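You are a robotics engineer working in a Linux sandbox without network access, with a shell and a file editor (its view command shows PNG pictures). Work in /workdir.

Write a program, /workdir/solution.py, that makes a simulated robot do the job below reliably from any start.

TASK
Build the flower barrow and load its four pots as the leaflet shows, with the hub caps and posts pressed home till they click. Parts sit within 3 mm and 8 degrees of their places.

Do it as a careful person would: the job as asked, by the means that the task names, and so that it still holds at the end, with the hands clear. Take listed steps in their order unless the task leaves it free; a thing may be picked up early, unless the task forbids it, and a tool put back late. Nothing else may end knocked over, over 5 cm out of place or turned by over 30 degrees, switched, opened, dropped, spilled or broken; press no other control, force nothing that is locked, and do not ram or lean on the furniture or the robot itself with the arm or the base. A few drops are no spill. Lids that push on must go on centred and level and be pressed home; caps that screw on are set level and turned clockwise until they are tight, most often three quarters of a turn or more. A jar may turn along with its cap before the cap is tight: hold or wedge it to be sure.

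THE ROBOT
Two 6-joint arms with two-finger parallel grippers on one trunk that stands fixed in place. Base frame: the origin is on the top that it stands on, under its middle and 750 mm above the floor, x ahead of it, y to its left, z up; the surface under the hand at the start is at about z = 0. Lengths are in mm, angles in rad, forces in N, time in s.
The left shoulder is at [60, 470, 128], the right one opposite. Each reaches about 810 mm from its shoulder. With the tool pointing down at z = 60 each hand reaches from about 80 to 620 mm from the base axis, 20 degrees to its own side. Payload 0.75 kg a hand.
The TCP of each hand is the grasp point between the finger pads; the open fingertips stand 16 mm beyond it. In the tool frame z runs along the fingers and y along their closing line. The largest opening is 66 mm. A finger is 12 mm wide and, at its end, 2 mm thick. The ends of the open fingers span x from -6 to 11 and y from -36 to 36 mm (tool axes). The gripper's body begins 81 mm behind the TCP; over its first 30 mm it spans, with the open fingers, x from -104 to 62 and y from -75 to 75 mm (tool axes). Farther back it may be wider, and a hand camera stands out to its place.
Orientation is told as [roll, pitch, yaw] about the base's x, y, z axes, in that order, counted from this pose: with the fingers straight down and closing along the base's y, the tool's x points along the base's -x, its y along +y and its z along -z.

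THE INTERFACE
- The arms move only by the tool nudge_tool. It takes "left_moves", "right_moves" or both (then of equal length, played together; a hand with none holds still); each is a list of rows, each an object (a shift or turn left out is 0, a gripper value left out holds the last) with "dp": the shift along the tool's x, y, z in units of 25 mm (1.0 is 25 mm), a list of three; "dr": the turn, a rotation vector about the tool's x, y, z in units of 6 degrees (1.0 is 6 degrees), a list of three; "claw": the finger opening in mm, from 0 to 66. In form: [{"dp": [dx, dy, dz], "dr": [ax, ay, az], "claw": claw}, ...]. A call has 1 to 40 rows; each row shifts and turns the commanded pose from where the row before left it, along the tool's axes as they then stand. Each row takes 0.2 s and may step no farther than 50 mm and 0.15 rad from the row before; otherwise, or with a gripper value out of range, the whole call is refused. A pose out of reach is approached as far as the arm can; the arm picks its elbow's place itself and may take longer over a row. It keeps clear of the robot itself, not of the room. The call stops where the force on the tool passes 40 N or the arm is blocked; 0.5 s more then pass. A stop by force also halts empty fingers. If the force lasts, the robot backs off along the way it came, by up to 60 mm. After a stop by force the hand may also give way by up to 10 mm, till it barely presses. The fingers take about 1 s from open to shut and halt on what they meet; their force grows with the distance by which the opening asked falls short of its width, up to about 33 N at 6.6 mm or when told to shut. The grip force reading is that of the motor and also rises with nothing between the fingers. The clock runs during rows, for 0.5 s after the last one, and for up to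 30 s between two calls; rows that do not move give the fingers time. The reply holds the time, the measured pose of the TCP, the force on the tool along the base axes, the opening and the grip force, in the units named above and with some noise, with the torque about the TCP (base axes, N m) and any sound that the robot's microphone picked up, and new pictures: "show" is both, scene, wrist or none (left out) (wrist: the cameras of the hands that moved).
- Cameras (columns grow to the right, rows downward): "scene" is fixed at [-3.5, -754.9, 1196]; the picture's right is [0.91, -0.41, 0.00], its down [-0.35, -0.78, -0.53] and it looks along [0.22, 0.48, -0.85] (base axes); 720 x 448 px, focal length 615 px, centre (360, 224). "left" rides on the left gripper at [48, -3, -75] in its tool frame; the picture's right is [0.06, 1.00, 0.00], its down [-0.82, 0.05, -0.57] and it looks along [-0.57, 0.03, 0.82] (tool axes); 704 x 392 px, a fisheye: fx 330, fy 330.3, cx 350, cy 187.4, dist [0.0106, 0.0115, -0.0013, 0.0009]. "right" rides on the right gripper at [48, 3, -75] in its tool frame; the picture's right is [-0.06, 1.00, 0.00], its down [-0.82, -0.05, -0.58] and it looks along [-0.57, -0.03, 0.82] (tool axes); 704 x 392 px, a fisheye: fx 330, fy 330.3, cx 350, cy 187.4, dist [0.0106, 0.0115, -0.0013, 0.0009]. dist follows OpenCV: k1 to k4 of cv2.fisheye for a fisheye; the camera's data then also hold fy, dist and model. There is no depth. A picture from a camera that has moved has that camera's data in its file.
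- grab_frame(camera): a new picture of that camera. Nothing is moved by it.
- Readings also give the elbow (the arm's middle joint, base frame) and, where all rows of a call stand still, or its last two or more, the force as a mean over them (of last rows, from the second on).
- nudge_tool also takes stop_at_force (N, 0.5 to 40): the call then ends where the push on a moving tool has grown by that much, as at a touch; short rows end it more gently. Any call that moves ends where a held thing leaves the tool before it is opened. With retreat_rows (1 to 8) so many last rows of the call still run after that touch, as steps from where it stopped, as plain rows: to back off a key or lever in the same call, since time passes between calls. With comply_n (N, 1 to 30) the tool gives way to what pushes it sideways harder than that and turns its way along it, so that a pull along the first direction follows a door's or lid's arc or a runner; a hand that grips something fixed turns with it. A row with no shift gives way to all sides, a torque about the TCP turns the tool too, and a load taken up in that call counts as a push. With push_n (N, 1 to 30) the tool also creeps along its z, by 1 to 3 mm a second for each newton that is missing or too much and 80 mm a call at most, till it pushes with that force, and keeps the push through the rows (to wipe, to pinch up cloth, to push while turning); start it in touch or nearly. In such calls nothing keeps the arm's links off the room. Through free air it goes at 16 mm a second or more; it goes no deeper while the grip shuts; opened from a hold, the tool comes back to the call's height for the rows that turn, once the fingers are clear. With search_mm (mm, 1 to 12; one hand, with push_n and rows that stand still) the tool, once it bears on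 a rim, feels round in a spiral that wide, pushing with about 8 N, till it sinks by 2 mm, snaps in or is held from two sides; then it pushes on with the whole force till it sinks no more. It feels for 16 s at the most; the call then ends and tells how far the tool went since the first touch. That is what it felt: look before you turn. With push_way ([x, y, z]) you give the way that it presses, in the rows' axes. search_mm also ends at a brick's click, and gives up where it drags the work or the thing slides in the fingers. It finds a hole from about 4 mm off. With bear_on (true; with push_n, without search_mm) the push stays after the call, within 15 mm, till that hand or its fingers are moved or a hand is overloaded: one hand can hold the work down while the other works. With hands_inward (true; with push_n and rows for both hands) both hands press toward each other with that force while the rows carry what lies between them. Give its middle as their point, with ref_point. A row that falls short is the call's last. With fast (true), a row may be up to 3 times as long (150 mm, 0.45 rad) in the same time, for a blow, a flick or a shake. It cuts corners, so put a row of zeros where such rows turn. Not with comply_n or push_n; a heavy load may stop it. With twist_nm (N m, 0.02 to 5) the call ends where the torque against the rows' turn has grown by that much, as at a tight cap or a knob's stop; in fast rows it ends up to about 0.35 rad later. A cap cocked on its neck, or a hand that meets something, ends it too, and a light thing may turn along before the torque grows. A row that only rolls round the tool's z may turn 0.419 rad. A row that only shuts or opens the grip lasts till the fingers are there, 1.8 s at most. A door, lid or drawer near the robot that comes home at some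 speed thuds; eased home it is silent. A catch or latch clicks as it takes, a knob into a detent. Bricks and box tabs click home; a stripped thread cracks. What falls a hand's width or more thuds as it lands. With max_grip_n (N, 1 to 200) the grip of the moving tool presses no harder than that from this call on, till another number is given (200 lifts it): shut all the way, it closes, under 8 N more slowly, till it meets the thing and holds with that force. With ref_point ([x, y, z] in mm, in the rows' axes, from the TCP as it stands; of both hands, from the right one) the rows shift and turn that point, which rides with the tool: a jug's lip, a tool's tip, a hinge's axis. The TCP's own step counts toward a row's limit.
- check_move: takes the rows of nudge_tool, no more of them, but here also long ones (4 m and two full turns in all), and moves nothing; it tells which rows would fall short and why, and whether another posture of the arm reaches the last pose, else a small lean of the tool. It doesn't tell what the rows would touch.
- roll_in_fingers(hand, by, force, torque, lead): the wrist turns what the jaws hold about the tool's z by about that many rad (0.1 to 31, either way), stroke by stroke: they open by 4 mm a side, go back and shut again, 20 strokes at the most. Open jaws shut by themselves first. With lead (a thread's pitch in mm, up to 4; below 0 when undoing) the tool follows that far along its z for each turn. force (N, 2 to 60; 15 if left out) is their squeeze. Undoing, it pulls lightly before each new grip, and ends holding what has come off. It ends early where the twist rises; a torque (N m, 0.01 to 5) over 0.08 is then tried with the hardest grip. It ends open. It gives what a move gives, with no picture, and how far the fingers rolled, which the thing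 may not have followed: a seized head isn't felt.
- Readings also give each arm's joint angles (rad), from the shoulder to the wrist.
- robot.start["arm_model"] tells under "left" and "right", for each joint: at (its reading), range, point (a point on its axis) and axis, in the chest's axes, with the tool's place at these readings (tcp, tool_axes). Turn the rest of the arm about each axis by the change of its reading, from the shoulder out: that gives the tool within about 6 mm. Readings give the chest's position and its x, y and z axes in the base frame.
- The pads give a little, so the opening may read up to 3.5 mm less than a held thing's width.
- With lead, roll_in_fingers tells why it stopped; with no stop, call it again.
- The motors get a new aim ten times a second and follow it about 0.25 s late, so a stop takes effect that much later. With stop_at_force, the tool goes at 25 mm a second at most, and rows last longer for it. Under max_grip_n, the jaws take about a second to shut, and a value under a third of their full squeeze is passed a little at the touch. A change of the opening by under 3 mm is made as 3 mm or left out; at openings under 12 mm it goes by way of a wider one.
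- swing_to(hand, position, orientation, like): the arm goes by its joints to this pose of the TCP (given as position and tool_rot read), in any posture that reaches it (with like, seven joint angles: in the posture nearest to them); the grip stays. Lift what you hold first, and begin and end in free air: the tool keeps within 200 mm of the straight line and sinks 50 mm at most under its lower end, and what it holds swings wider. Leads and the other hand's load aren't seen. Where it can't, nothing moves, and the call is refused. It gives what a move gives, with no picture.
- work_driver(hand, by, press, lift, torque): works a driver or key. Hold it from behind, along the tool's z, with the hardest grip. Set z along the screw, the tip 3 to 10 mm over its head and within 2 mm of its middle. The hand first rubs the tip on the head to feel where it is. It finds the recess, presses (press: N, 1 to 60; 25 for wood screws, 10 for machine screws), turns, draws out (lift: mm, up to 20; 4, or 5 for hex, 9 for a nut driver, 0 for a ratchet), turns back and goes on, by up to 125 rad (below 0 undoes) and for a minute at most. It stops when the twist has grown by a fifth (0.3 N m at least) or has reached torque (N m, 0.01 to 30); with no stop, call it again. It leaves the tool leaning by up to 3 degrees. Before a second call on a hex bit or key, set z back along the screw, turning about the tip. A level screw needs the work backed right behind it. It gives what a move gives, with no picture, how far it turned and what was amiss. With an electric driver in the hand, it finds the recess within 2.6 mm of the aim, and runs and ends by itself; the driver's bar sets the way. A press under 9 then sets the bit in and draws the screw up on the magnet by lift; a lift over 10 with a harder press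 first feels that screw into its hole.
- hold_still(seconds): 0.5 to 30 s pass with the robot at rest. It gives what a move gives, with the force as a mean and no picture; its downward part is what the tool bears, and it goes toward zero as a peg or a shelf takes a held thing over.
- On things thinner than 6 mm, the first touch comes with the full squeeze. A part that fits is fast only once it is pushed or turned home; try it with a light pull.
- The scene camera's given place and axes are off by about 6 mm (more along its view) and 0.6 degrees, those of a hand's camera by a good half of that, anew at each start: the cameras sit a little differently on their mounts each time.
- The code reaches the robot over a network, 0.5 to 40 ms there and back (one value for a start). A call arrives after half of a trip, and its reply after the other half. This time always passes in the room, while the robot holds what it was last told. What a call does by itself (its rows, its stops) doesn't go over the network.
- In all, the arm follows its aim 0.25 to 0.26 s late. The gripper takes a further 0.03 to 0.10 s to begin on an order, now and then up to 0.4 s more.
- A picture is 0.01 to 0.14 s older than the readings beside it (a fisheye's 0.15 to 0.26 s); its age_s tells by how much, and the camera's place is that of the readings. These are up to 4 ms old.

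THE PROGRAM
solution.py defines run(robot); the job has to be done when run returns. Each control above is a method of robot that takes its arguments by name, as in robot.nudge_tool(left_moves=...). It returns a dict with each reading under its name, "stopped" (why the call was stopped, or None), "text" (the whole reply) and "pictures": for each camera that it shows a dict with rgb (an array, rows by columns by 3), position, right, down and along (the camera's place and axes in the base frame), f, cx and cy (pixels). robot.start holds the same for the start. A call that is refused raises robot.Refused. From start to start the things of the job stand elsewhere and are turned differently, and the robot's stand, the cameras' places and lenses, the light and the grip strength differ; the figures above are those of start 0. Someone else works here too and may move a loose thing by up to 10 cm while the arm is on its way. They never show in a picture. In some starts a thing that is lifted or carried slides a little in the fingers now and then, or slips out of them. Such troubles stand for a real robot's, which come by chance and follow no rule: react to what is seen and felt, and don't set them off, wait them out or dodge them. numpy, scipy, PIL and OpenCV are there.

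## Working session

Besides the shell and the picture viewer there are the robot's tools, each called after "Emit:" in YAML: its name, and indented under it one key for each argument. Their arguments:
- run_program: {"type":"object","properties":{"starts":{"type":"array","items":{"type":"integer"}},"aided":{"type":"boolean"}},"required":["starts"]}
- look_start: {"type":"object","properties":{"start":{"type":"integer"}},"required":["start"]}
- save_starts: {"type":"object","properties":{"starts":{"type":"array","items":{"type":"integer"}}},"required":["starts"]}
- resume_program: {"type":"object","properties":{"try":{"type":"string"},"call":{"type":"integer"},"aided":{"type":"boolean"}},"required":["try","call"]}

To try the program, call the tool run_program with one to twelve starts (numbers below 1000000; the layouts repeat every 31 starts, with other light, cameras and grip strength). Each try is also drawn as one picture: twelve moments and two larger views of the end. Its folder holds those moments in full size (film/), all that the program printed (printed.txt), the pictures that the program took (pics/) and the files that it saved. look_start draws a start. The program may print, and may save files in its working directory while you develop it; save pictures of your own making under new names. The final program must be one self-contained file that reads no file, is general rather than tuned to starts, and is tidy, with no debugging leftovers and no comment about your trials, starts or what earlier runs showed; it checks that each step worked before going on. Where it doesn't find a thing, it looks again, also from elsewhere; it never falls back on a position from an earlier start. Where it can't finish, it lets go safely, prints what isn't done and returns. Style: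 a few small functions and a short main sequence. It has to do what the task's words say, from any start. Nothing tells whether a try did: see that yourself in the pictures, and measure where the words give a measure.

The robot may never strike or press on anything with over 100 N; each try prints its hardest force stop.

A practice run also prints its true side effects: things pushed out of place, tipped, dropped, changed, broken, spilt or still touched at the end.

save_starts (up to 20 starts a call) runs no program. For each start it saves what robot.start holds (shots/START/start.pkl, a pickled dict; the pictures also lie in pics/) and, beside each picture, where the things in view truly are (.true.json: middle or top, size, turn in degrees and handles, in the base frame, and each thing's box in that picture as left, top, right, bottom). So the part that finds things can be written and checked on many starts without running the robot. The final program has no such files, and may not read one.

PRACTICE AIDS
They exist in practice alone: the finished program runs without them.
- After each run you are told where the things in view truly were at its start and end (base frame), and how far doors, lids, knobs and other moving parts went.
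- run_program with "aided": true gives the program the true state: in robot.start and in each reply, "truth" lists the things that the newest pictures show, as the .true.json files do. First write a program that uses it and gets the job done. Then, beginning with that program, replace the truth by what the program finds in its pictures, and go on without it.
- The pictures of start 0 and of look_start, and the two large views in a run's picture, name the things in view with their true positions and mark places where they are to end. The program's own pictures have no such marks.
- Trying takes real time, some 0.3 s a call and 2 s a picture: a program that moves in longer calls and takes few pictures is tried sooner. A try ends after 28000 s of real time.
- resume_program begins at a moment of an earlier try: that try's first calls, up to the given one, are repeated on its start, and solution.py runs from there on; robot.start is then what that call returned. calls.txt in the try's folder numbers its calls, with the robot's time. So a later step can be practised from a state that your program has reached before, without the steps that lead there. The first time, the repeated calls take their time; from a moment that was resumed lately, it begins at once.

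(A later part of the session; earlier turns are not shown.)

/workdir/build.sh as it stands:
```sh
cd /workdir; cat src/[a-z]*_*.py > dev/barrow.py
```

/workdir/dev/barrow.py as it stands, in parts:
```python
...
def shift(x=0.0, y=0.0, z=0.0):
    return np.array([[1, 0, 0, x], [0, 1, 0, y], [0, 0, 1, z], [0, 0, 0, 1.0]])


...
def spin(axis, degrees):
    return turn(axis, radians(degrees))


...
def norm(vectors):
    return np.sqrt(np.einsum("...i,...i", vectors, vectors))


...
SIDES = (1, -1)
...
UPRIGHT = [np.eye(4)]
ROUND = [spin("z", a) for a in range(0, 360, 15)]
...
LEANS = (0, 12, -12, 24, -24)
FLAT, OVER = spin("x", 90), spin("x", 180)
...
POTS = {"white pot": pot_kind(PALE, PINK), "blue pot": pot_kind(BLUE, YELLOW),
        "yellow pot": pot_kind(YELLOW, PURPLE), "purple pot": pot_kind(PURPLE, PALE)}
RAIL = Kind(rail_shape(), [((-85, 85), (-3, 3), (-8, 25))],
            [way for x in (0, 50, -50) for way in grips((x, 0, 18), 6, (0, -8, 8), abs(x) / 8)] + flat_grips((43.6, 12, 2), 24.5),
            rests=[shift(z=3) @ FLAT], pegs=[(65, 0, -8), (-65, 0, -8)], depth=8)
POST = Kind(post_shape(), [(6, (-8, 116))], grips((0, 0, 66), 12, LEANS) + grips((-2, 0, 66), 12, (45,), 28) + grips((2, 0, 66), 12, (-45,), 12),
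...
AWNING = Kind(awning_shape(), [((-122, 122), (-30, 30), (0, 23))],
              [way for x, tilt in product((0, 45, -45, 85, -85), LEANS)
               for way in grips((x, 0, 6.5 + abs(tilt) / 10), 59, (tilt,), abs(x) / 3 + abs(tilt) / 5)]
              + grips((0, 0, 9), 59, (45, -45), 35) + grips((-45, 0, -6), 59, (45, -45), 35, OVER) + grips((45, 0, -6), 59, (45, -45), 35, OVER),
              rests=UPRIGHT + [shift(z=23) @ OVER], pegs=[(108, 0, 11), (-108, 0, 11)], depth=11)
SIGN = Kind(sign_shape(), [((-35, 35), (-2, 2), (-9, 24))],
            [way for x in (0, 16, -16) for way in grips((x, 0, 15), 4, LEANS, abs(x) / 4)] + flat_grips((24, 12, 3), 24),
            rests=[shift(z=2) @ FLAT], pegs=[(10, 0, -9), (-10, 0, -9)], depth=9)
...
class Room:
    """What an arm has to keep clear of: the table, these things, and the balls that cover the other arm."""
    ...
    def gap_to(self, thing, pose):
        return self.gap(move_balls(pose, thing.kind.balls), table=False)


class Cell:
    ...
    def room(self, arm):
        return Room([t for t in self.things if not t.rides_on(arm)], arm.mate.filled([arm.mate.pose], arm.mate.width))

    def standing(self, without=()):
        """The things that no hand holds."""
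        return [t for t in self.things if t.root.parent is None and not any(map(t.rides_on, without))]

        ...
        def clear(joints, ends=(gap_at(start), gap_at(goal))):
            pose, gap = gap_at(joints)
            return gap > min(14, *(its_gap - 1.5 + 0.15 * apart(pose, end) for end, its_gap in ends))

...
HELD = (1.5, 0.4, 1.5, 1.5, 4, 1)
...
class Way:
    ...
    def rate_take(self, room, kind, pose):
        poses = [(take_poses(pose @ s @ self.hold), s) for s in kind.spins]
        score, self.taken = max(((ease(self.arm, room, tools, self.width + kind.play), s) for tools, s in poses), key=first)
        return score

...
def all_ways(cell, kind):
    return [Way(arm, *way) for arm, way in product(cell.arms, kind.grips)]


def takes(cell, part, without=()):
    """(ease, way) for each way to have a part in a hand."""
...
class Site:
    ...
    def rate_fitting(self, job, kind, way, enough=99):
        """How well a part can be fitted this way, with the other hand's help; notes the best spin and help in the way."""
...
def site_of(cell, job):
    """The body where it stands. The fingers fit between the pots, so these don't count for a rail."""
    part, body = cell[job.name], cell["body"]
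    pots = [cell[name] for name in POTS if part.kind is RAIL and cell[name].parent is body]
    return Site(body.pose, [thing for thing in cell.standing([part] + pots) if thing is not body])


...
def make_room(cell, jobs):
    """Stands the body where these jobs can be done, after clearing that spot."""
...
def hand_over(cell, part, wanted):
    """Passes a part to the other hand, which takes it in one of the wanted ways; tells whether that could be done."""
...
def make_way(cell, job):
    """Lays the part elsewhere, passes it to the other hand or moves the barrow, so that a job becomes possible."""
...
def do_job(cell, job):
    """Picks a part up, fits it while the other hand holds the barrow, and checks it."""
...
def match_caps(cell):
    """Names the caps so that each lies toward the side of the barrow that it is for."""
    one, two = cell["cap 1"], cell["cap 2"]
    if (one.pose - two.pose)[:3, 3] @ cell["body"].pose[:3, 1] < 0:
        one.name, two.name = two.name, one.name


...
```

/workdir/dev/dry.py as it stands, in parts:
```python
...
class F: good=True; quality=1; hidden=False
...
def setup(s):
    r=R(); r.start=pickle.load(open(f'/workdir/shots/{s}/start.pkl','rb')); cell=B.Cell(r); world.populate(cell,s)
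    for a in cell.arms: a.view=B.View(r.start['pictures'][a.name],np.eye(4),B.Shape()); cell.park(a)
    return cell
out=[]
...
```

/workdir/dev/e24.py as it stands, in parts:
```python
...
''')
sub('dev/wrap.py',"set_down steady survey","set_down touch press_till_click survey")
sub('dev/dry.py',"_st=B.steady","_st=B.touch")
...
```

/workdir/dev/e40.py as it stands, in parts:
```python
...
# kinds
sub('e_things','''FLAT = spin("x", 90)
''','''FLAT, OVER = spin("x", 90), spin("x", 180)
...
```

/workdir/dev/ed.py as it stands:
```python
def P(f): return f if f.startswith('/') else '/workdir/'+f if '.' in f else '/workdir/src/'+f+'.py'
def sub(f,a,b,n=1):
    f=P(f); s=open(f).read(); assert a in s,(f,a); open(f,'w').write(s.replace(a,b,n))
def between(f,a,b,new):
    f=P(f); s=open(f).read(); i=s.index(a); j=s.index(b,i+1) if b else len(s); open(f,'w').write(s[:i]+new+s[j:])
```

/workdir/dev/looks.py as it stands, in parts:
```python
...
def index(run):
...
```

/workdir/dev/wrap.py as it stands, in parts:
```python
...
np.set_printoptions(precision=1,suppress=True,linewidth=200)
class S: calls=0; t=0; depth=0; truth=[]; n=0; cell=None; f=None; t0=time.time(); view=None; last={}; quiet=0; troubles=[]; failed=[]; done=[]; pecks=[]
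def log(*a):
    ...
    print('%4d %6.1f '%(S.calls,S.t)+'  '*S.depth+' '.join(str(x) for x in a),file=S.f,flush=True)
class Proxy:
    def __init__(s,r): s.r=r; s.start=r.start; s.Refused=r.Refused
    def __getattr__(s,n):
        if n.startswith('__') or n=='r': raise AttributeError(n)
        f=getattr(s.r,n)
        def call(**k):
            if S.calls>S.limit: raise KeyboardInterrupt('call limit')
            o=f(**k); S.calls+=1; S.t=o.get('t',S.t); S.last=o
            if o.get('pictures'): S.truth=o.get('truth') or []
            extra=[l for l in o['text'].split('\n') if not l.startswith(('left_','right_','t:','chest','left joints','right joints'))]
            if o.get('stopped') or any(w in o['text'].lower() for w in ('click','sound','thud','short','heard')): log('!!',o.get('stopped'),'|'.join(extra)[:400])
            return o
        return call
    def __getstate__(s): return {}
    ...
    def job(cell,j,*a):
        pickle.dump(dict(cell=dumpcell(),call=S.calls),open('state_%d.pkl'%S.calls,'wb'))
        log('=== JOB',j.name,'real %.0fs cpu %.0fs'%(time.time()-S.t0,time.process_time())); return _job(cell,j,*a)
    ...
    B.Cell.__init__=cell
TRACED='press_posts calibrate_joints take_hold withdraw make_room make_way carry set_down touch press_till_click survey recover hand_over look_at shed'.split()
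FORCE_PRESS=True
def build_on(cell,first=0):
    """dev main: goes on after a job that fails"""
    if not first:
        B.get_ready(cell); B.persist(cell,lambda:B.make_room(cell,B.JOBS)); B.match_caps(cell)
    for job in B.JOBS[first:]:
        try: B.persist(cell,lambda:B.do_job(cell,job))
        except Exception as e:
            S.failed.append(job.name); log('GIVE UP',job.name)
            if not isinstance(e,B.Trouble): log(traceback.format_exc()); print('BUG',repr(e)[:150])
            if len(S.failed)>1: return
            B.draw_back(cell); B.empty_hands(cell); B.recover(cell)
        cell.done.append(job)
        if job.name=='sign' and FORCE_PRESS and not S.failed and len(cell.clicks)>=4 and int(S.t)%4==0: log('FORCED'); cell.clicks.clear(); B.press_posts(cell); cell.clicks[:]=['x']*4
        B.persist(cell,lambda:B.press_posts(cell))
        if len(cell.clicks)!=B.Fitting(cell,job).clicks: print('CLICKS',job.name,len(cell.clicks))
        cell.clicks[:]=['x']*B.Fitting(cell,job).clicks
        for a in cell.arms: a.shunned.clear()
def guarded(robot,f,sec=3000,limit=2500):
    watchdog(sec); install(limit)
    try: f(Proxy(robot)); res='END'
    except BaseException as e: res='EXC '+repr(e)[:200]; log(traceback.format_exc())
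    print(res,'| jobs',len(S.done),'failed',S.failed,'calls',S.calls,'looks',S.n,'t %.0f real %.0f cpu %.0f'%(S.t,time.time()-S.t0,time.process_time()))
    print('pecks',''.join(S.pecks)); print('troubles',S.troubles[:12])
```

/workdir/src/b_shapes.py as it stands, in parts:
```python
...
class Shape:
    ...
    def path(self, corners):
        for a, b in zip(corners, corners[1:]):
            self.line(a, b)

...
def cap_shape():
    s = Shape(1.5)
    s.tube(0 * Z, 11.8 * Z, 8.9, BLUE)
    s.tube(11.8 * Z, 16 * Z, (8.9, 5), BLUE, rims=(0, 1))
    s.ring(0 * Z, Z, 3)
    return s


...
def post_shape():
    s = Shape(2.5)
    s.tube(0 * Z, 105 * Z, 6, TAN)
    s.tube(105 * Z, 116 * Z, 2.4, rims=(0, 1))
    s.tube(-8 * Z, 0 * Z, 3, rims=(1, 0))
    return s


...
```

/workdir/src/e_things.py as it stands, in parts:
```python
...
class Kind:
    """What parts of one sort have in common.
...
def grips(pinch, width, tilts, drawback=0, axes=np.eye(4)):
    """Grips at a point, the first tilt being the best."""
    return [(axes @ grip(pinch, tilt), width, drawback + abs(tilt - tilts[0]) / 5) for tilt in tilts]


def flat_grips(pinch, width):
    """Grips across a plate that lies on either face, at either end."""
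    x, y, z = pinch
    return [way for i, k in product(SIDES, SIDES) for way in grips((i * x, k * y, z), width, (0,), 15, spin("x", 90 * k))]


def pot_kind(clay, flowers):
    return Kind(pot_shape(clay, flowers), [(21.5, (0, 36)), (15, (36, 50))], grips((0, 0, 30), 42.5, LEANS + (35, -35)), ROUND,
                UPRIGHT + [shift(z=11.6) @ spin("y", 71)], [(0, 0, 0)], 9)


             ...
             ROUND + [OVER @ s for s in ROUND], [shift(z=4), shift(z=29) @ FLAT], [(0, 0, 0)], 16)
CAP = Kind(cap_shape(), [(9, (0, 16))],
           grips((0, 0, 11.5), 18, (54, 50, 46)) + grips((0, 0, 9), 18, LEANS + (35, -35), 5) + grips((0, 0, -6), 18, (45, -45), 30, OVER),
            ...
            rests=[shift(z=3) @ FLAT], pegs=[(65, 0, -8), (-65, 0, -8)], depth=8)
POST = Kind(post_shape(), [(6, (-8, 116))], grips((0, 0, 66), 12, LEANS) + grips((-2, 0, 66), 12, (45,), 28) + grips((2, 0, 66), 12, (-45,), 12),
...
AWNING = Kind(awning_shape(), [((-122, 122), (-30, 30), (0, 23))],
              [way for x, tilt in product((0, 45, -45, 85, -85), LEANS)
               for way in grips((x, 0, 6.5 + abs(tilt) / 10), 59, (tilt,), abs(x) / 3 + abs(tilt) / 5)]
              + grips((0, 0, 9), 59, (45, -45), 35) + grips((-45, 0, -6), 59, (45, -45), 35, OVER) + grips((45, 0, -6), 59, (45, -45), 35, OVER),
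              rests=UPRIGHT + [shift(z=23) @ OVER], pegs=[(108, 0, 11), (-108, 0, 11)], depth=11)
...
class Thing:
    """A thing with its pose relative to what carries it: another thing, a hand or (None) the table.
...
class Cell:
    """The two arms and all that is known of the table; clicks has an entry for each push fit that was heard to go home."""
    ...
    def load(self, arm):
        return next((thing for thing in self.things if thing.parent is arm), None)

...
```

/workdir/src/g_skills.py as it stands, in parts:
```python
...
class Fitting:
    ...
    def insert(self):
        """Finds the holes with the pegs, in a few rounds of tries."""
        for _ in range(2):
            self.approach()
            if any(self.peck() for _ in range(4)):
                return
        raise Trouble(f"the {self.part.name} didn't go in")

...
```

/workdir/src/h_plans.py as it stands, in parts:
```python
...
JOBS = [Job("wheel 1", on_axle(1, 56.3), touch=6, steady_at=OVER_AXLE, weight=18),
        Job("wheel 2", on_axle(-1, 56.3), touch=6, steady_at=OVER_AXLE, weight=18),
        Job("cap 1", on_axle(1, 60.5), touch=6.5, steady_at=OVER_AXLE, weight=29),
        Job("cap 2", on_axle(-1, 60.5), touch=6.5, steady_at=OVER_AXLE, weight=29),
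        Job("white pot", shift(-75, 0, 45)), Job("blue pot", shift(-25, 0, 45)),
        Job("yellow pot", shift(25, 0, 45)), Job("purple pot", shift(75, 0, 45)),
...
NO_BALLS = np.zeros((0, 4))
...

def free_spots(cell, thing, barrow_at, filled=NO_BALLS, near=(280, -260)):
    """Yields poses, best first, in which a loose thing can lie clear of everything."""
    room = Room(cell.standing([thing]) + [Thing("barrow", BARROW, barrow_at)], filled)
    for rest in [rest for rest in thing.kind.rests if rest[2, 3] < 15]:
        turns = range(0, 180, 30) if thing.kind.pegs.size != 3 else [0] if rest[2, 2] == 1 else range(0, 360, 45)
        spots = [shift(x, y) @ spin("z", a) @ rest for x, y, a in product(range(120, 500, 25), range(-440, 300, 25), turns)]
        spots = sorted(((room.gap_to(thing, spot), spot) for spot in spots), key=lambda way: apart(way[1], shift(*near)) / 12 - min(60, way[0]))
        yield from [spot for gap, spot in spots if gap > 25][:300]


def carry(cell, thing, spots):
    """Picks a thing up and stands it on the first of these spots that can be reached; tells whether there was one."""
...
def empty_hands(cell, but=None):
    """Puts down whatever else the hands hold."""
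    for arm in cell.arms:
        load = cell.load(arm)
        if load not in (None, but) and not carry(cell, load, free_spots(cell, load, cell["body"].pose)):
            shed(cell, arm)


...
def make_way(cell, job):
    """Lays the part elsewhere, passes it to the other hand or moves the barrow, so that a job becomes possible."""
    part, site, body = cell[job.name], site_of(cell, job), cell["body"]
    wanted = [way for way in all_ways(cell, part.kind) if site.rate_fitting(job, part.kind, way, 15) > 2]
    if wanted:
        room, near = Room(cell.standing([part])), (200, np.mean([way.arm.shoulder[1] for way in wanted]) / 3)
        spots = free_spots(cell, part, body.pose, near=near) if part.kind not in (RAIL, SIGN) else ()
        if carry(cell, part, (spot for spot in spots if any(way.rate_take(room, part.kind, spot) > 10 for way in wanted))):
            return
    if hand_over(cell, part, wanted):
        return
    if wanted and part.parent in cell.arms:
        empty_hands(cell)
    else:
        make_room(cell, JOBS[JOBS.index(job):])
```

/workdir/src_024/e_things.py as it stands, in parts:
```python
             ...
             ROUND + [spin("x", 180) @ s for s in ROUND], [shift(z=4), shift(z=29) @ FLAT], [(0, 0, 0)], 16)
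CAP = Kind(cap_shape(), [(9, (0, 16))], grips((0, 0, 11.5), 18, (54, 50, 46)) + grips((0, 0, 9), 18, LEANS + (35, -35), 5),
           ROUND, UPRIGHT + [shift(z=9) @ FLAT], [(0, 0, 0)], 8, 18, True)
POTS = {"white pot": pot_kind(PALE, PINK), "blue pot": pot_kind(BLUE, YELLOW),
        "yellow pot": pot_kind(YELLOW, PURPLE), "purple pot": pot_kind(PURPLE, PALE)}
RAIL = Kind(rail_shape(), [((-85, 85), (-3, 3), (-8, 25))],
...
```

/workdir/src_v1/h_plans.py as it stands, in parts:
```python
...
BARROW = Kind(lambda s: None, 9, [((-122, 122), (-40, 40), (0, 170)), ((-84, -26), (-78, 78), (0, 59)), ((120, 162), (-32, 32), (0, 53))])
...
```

```bash
cd /workdir/dev; cat > dry2.py <<'E'
"""planning dry run of recoveries: a part lies in a given rest at a random spot"""
import dry,sys,time,numpy as np,barrow as B,traceback,copy,pickle
from barrow import shift,spin,OVER,FLAT
CASES={'cap 1':[shift(z=16)@OVER,shift(z=9)@FLAT],'wheel 2':[shift(z=4)],'blue pot':[B.POTS['blue pot'].rests[1]],'rail 1':B.RAIL.rests,'post 1':B.POST.rests,'awning':B.AWNING.rests[1:],'sign':B.SIGN.rests}
only=sys.argv[2].split(',') if len(sys.argv)>2 else None
_h=B.hand_over
def ho(*a):
    r=_h(*a); dry.out.append('HO%d'%r); return r
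B.hand_over=ho
for s in map(int,sys.argv[1].split(',')):
    cell=dry.setup(s); cell.ready=True; B.make_room(cell,B.JOBS); B.match_caps(cell); rng=np.random.default_rng(s); res=[]
    for j in B.JOBS:
        for rest in CASES.get(j.name,[]) if not only or j.name in only else []:
          for rep in range(2):
            keep=[(t.local,t.parent,list(t.homes)) for t in cell.things],[(a.raw,a.width,a.claw) for a in cell.arms]
            part=cell[j.name]; room=B.Room(cell.standing([part]))
            for _ in range(500):
                P=shift(rng.uniform(130,420),rng.uniform(-380,380))@spin('z',rng.uniform(0,360))@rest
                if room.gap_to(part,P)>5: break
            part.local,part.parent=P,None; dry.out.clear(); t=time.time(); r=''
            for a in cell.arms: a.width=66
            for k in range(2):
                try: B.do_job(cell,j); r+='ok'; break
                except B.Trouble as e: r+='F(%s)'%str(e)[4:30]
            res.append('%s@(%d,%d,g%d):%s%s/%d/%.0fs'%(j.name.split()[0],*P[:2,3],room.gap_to(part,P) if 0 else min(99,room.gap_to(part,P)),r,''.join(o for o in dry.out if o[:2]=='HO'),sum(o[:2]=='->' for o in dry.out),time.time()-t))
            for t,(l,p,h) in zip(cell.things,keep[0]): t.local,t.parent,t.homes=l,p,h
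            for a,(r,w,c) in zip(cell.arms,keep[1]): a.raw,a.width,a.claw=r,w,c
        B.do_job(cell,j); cell.done.append(j)
    print(s,' '.join(res),flush=True)
E
(timeout 280 python dry2.py 0,2 > /tmp/a.txt 2>&1 &) ; timeout 280 python dry2.py 1,3 2>&1 | cut -c1-1100 | tail; cut -c1-1100 /tmp/a.txt | tail
```

```text
1 wheel@(405,-143,g45):ok/0/0s wheel@(137,192,g11):ok/0/0s cap@(408,170,g13):ok/1/1s cap@(210,-257,g14):ok/1/1s cap@(279,-291,g12):F(e is no way to fit the cap)F(e is no way to fit the cap)HO0HO0/0/10s cap@(355,85,g99):ok/1/1s blue@(301,-182,g32):ok/0/0s blue@(172,242,g33):ok/0/0s rail@(185,-318,g63):okHO1/0/2s rail@(131,-180,g88):okHO1/0/2s post@(317,67,g6):ok/0/0s post@(431,120,g59):F(e is no way to fit the pos)F(e is no way to fit the pos)HO0HO0/0/3s awning@(418,-195,g21):okHO1/0/3s awning@(151,-184,g9):okHO1/0/4s sign@(332,-282,g99):okHO1/0/1s sign@(161,-225,g99):okHO1/0/1s
3 wheel@(268,-258,g7):ok/1/0s wheel@(331,-157,g21):ok/0/0s cap@(388,64,g35):ok/1/2s cap@(354,-356,g7):ok/1/2s cap@(238,-310,g60):F(e is no way to fit the cap)F(e is no way to fit the cap)HO0HO0/0/9s cap@(216,183,g41):ok/1/1s blue@(376,-80,g15):ok/0/0s blue@(172,150,g35):ok/0/0s rail@(237,-315,g56):okHO1/0/2s rail@(409,158,g37):okHO1/0/2s post@(356,-145,g21):F(e is no way to fit the pos)F(e is no way to fit the pos)HO0HO0/0/3s post@(289,-283,g92):ok/0/0s awning@(354,-80,g7):okHO1/0/3s awning@(283,-224,g70):okHO1/0/4s sign@(242,-90,g18):okHO1/0/1s sign@(243,-114,g38):okHO1/0/1s
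0 wheel@(305,174,g19):ok/0/0s wheel@(401,240,g8):ok/1/0s cap@(378,-354,g20):ok/1/2s cap@(166,129,g40):ok/1/2s cap@(414,141,g99):F(e is no way to fit the cap)F(e is no way to fit the cap)HO0HO0/0/10s cap@(339,19,g34):ok/0/0s blue@(388,-207,g6):F(e is no way to fit the blu)F(e is no way to fit the blu)HO0HO0/0/3s blue@(227,-265,g99):ok/0/0s rail@(247,-229,g71):okHO1/0/2s rail@(405,-30,g26):okHO1/0/2s post@(302,165,g7):F(e is no way to fit the pos)F(e is no way to fit the pos)HO0HO0/0/2s post@(393,409,g43):ok/0/0s awning@(387,-208,g36):okHO1/0/2s awning@(403,-283,g60):okHO1/0/3s sign@(147,-90,g21):F(e is no room to work on th)F(e is no room to work on th)HO0HO0/0/4s sign@(219,-174,g99):okHO1/0/1s
```

```bash
cd /workdir/dev; cat > e41.py <<'E'
from ed import *
sub('e_things','''def flat_grips(pinch, width):''','''def side_grips(pinch, width):
    """Grips from above on a round part that lies on its side, to lay it down again the right way round."""
    return grips(pinch, width, (90, -90, 70, -70, 110, -110), 40)


def flat_grips(pinch, width):''')
sub('e_things','''grips((0, 0, 30), 42.5, LEANS + (35, -35)), ROUND,
                UPRIGHT''','''grips((0, 0, 30), 42.5, LEANS + (35, -35)) + side_grips((0, 0, 30), 42.5),
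                ROUND, UPRIGHT''')
between('e_things','CAP = Kind','POTS =','''CAP = Kind(cap_shape(), [(9, (0, 16))], grips((0, 0, 11.5), 18, (54, 50, 46)) + grips((0, 0, 9), 18, LEANS + (35, -35), 5)
           + grips((0, 0, -6), 18, (45, -45), 30, OVER) + side_grips((0, 0, 7), 18),
           ROUND, UPRIGHT + [shift(z=9) @ FLAT], [(0, 0, 0)], 8, 18, True, shift(z=16) @ OVER)
''')
between('e_things','POST = Kind','AWNING =','''POST = Kind(post_shape(), [(6, (-8, 116))], grips((0, 0, 66), 12, LEANS) + grips((-2, 0, 66), 12, (45,), 28) + grips((2, 0, 66), 12, (-45,), 12)
            + side_grips((0, 0, 54), 12), ROUND, [shift(y=54, z=6) @ FLAT], [(0, 0, -8)], 8, 18, True, shift(z=105) @ OVER)
''')
sub('dev/dry2.py',"except B.Trouble as e: r+='F(%s)'%str(e)[4:30]","except B.Trouble as e: site=B.site_of(cell,j); r+='F(takes %d wanted %d)'%(len(B.takes(cell,part)),sum(site.rate_fitting(j,part.kind,w,15)>2 for w in B.all_ways(cell,part.kind))); break")
sub('dev/dry2.py',"res.append(","if 'F' in r or time.time()-t>8: res.append(")
sub('dev/dry2.py',"range(2):\n            keep","range(int(sys.argv[3])):\n            keep")
sub('dev/dry2.py',"if len(sys.argv)>2 else","if sys.argv[2]!='all' else")
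E
python e41.py; sh ../build.sh; (timeout 400 python dry2.py 0,2 all 5 > /tmp/a.txt 2>&1 &) ; timeout 400 python dry2.py 1,3 all 5 2>&1 | cut -c1-1100 | tail; sleep 5; cut -c1-1100 /tmp/a.txt | tail
```

```text
1 post@(220,346,g12):F(takes 0 wanted 14)HO0/0/1s post@(389,-19,g31):F(takes 0 wanted 14)HO0/0/3s awning@(338,-170,g21):F(takes 0 wanted 54)HO0/0/2s sign@(136,-330,g25):F(takes 0 wanted 29)HO0/0/0s
3 post@(286,168,g11):F(takes 0 wanted 11)HO0/0/2s sign@(381,-5,g21):F(takes 0 wanted 29)HO0/0/2s
0 cap@(302,-123,g12):F(takes 0 wanted 4)HO0/0/13s cap@(298,-152,g22):F(takes 0 wanted 4)HO0/0/13s cap@(405,-30,g35):F(takes 0 wanted 4)HO0/0/5s sign@(336,52,g28):F(takes 0 wanted 29)HO0/0/2s
2 wheel@(205,-153,g41):ok/0/0s wheel@(313,355,g36):ok/0/0s cap@(243,-237,g60):ok/1/2s cap@(331,-298,g24):ok/1/2s cap@(376,109,g99):F(e is no room to work on th)F(e is no room to work on th)HO0HO0/0/17s cap@(159,-350,g20):F(e is no way to fit the cap)F(e is no way to fit the cap)HO0HO0/1/10s blue@(179,-242,g8):F(e is no way to fit the blu)F(e is no way to fit the blu)HO0HO0/0/3s blue@(162,-364,g16):ok/0/0s rail@(133,-154,g78):okHO1/0/2s rail@(144,-83,g5):okHO1/0/1s post@(238,-342,g30):ok/0/0s post@(336,-117,g47):F(e is no way to fit the pos)F(e is no way to fit the pos)HO0HO0/0/2s a
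```

```bash
cd /workdir/dev; pkill -f dry2.py; cat > e42.py <<'E'
from ed import *
sub('e_things','''    return [way for i, k in product(SIDES, SIDES) for way in grips((i * x, k * y, z), width, (0,), 15, spin("x", 90 * k))]''',
'''    return [way for i, k, tilt in product(SIDES, SIDES, (0, 22, -22))
            for way in grips((i * x, k * y, z + abs(tilt) / 14), width, (tilt,), 15 + abs(tilt), spin("x", 90 * k))]''')
sub('e_things','''grips((-45, 0, -6), 59, (45, -45), 35, OVER) + grips((45, 0, -6), 59, (45, -45), 35, OVER),''','''[way for x in (45, -45, 85, -85) for way in grips((x, 0, -6), 59, (45, -45, 15, -15), 35, OVER)],''')
between('h_plans','def free_spots','        turns =','''def free_spots(cell, thing, barrow_at, filled=NO_BALLS, near=(280, -260)):
    """Yields poses, best first, in which a loose thing can lie clear of everything."""
    room = Room(cell.standing([thing]) + [Thing("barrow", BARROW, barrow_at)], filled)
    for rest in [rest for rest in thing.kind.rests if rest[2, 3] < 25]:
''')
between('h_plans','    if wanted and part.parent in cell.arms:','''

# ---''','''    if not wanted:
        make_room(cell, JOBS[JOBS.index(job):])
    elif not (part.parent is None and carry(cell, part, free_spots(cell, part, body.pose, near=(250, 0)))):
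        empty_hands(cell) if part.parent in cell.arms else make_room(cell, JOBS[JOBS.index(job):])
''')
E
python e42.py; sh ../build.sh; sed -n '/^def make_way/,/^# ---/p' ../src/h_plans.py; (timeout 400 python dry2.py 0,2 all 5 > /tmp/b.txt 2>&1 &) ; timeout 400 python dry2.py 1,3 all 5 2>&1 | cut -c1-700 | tail; sleep 20; cut -c1-700 /tmp/b.txt | tail
```

```text
def make_way(cell, job):
    """Lays the part elsewhere, passes it to the other hand or moves the barrow, so that a job becomes possible."""
    part, site, body = cell[job.name], site_of(cell, job), cell["body"]
    wanted = [way for way in all_ways(cell, part.kind) if site.rate_fitting(job, part.kind, way, 15) > 2]
    if wanted:
        room, near = Room(cell.standing([part])), (200, np.mean([way.arm.shoulder[1] for way in wanted]) / 3)
        spots = free_spots(cell, part, body.pose, near=near) if part.kind not in (RAIL, SIGN) else ()
        if carry(cell, part, (spot for spot in spots if any(way.rate_take(room, part.kind, spot) > 10 for way in wanted))):
            return
    if hand_over(cell, part, wanted):
        return
    if wanted and part.parent in cell.arms:
        empty_hands(cell)
    else:
        make_room(cell, JOBS[JOBS.index(job):])


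1 post@(220,346,g12):F(takes 0 wanted 14)HO0/0/1s post@(389,-19,g31):F(takes 0 wanted 14)HO0/0/4s
3 post@(286,168,g11):F(takes 0 wanted 11)HO0/0/2s sign@(381,-5,g21):F(takes 0 wanted 29)HO0/0/2s
0 cap@(302,-123,g12):F(takes 0 wanted 4)HO0/0/13s cap@(298,-152,g22):F(takes 0 wanted 4)HO0/0/13s cap@(405,-30,g35):F(takes 0 wanted 4)HO0/0/5sTraceback (most recent call last):
  File "/workdir/dev/e42.py", line 11, in <module>
    between('h_plans','    if wanted and part.parent in cell.arms:','''
    ~~~~~~~^^^^^^^^^^^^^^^^^^^^^^^^^^^^^^^^^^^^^^^^^^^^^^^^^^^^^^^^^^^^
    
    
    ...<3 lines>...
            empty_hands(cell) if part.parent in cell.arms else make_room(cell, JOBS[JOBS.index(job):])
            ^^^^^^^^^^^^^^^^^^^^^^^^^^^^^^^^^^^^^^^^^^^^^^^^^^^^^^^^^^^^^^^^^^^^^^^^^^^^^^^^^^^^^^^^^^
    ''')
    ^^^^
  File "/workdir/dev/ed.py", line 5, in between
    f=P(f); s=open(f).read(); i=s.index(a); j=s.index(b,i+1) if b else len(s); open(f,'w').write(s[:i]+new+s[j:])
                                              ~~~~~~~^^^^^^^
ValueError: substring not found
```

```bash
cd /workdir/dev; pkill -f dry2.py; cat > e43.py <<'E'
from ed import *
between('h_plans','def make_way',None,'''def make_way(cell, job):
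    """Lays the part elsewhere, passes it to the other hand or moves the barrow, so that a job becomes possible."""
    part, site, body = cell[job.name], site_of(cell, job), cell["body"]
    wanted = [way for way in all_ways(cell, part.kind) if site.rate_fitting(job, part.kind, way, 15) > 2]
    if not wanted:
        return make_room(cell, JOBS[JOBS.index(job):])
    room, near = Room(cell.standing([part])), (200, np.mean([way.arm.shoulder[1] for way in wanted]) / 3)
    spots = free_spots(cell, part, body.pose, near=near) if part.kind not in (RAIL, SIGN) else ()
    handy = (spot for spot in spots if any(way.rate_take(room, part.kind, spot) > 10 for way in wanted))
    if carry(cell, part, handy) or hand_over(cell, part, wanted):
        return None
    if part.parent in cell.arms:
        return empty_hands(cell)
    if part.parent or not carry(cell, part, free_spots(cell, part, body.pose)):
        return make_room(cell, JOBS[JOBS.index(job):])


''')
sub('dev/wrap.py','''            o=f(**k); S.calls+=1;''','''            o=maybe_drop(f,n,k) or f(**k); S.calls+=1;''')
sub('dev/wrap.py','''class Proxy:''','''DROP={}; RNG=np.random.default_rng(); HELD={}
def maybe_drop(f,n,k):
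    """dev only: lets go of a carried part in mid-move, as a slip would"""
    if n!='nudge_tool' or not DROP or not S.cell or 'push_n' in k: return None
    for arm in S.cell.arms:
        rows=k.get(arm.name+'_moves'); load=S.cell.load(arm)
        if not rows or not load or not DROP.get(load.name): continue
        long=[i for i,r in enumerate(rows) if 'dp' in r and B.norm(np.array(r['dp']))>0.4]
        left=HELD.setdefault(load.name,int(RNG.integers(1,26)))
        if len(long)<3: continue
        if left>=len(long): HELD[load.name]-=len(long); continue
        i=long[left]; rows=[dict(r) for r in rows[:i+3]]; rows[i]['claw']=min(66.,arm.width+9); DROP[load.name]-=1; del HELD[load.name]
        a=f(**{arm.name+'_moves':rows}); o=f(**{arm.name+'_moves':[{},{},{'claw':0.},{},{}]}); S.calls+=1
        o['stopped']='stopped: DROPPED the %s at %s'%(load.name,np.array(a[arm.name+'_position'])); S.drops.append(load.name); return o
class Proxy:''')
sub('dev/wrap.py','pecks=[]','pecks=[]; drops=[]')
sub('dev/wrap.py',"print('troubles',S.troubles[:12])","print('drops',S.drops); print('troubles',[t for t in S.troubles if 'DROPPED' not in t and 'was stopped: DR' not in t][:10])")
sub('dev/wrap.py',"TRACED='","TRACED='tell_ends ")
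sub('dev/wrap.py',"if len(S.failed)>1: return","if len(S.failed)>2: return")
sub('dev/wrap.py',"FORCE_PRESS=True","FORCE_PRESS=False")
E
python e43.py; sh ../build.sh; cat > ../solution.py <<'E'
import sys; sys.path.insert(0,'/workdir/dev')
import wrap, barrow as B
def run(robot):
    rng=wrap.RNG
    for group in (['wheel 1','wheel 2','white pot','blue pot','yellow pot','purple pot'],['cap 1','cap 2'],['rail 1','rail 2'],['post 1','post 2'],['awning','sign']):
        wrap.DROP[group[rng.integers(len(group))]]=1
    wrap.guarded(robot, lambda r: wrap.build_on(B.Cell(r)), 3600, 1700)
E
timeout 200 python dry.py 0 5 12 | cut -c1-200
```

```text
0 9/15s OK L:body ->(230,-10,-30) [-50,0/0] [dy 114] [0,0/38] [dy 46] R:cap1 ->(270,135,0) L:cap1 [-50,0/0] [dy 171] [-50,0/0] [dy 170] [dy 143] [-60,0/20] [88,0/20] [-60,0/20] [88,0/20] [-60,0/20] [8
5 9/15s OK R:bluepot ->(420,-290,0) R:cap1 ->(195,-340,0) R:body ->(190,-50,-30) [0,0/38] [dy 144] R:wheel2 [0,0/38] [dy 57] R:cap1 ->(170,160,0) L:cap1 [-50,0/0] [dy 171] [-50,0/0] [dy 159] [dy 143] 
12 9/16s OK R:whitepot ->(245,-215,0) R:bluepot ->(445,-290,0) R:body ->(230,-10,-165) R:wheel1 [0,0/38] [dy 107] [0,0/38] [dy 103] [-50,0/0] [dy 168] R:cap2 ->(195,135,0) L:cap2 [-50,0/0] [dy 216] [d
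```

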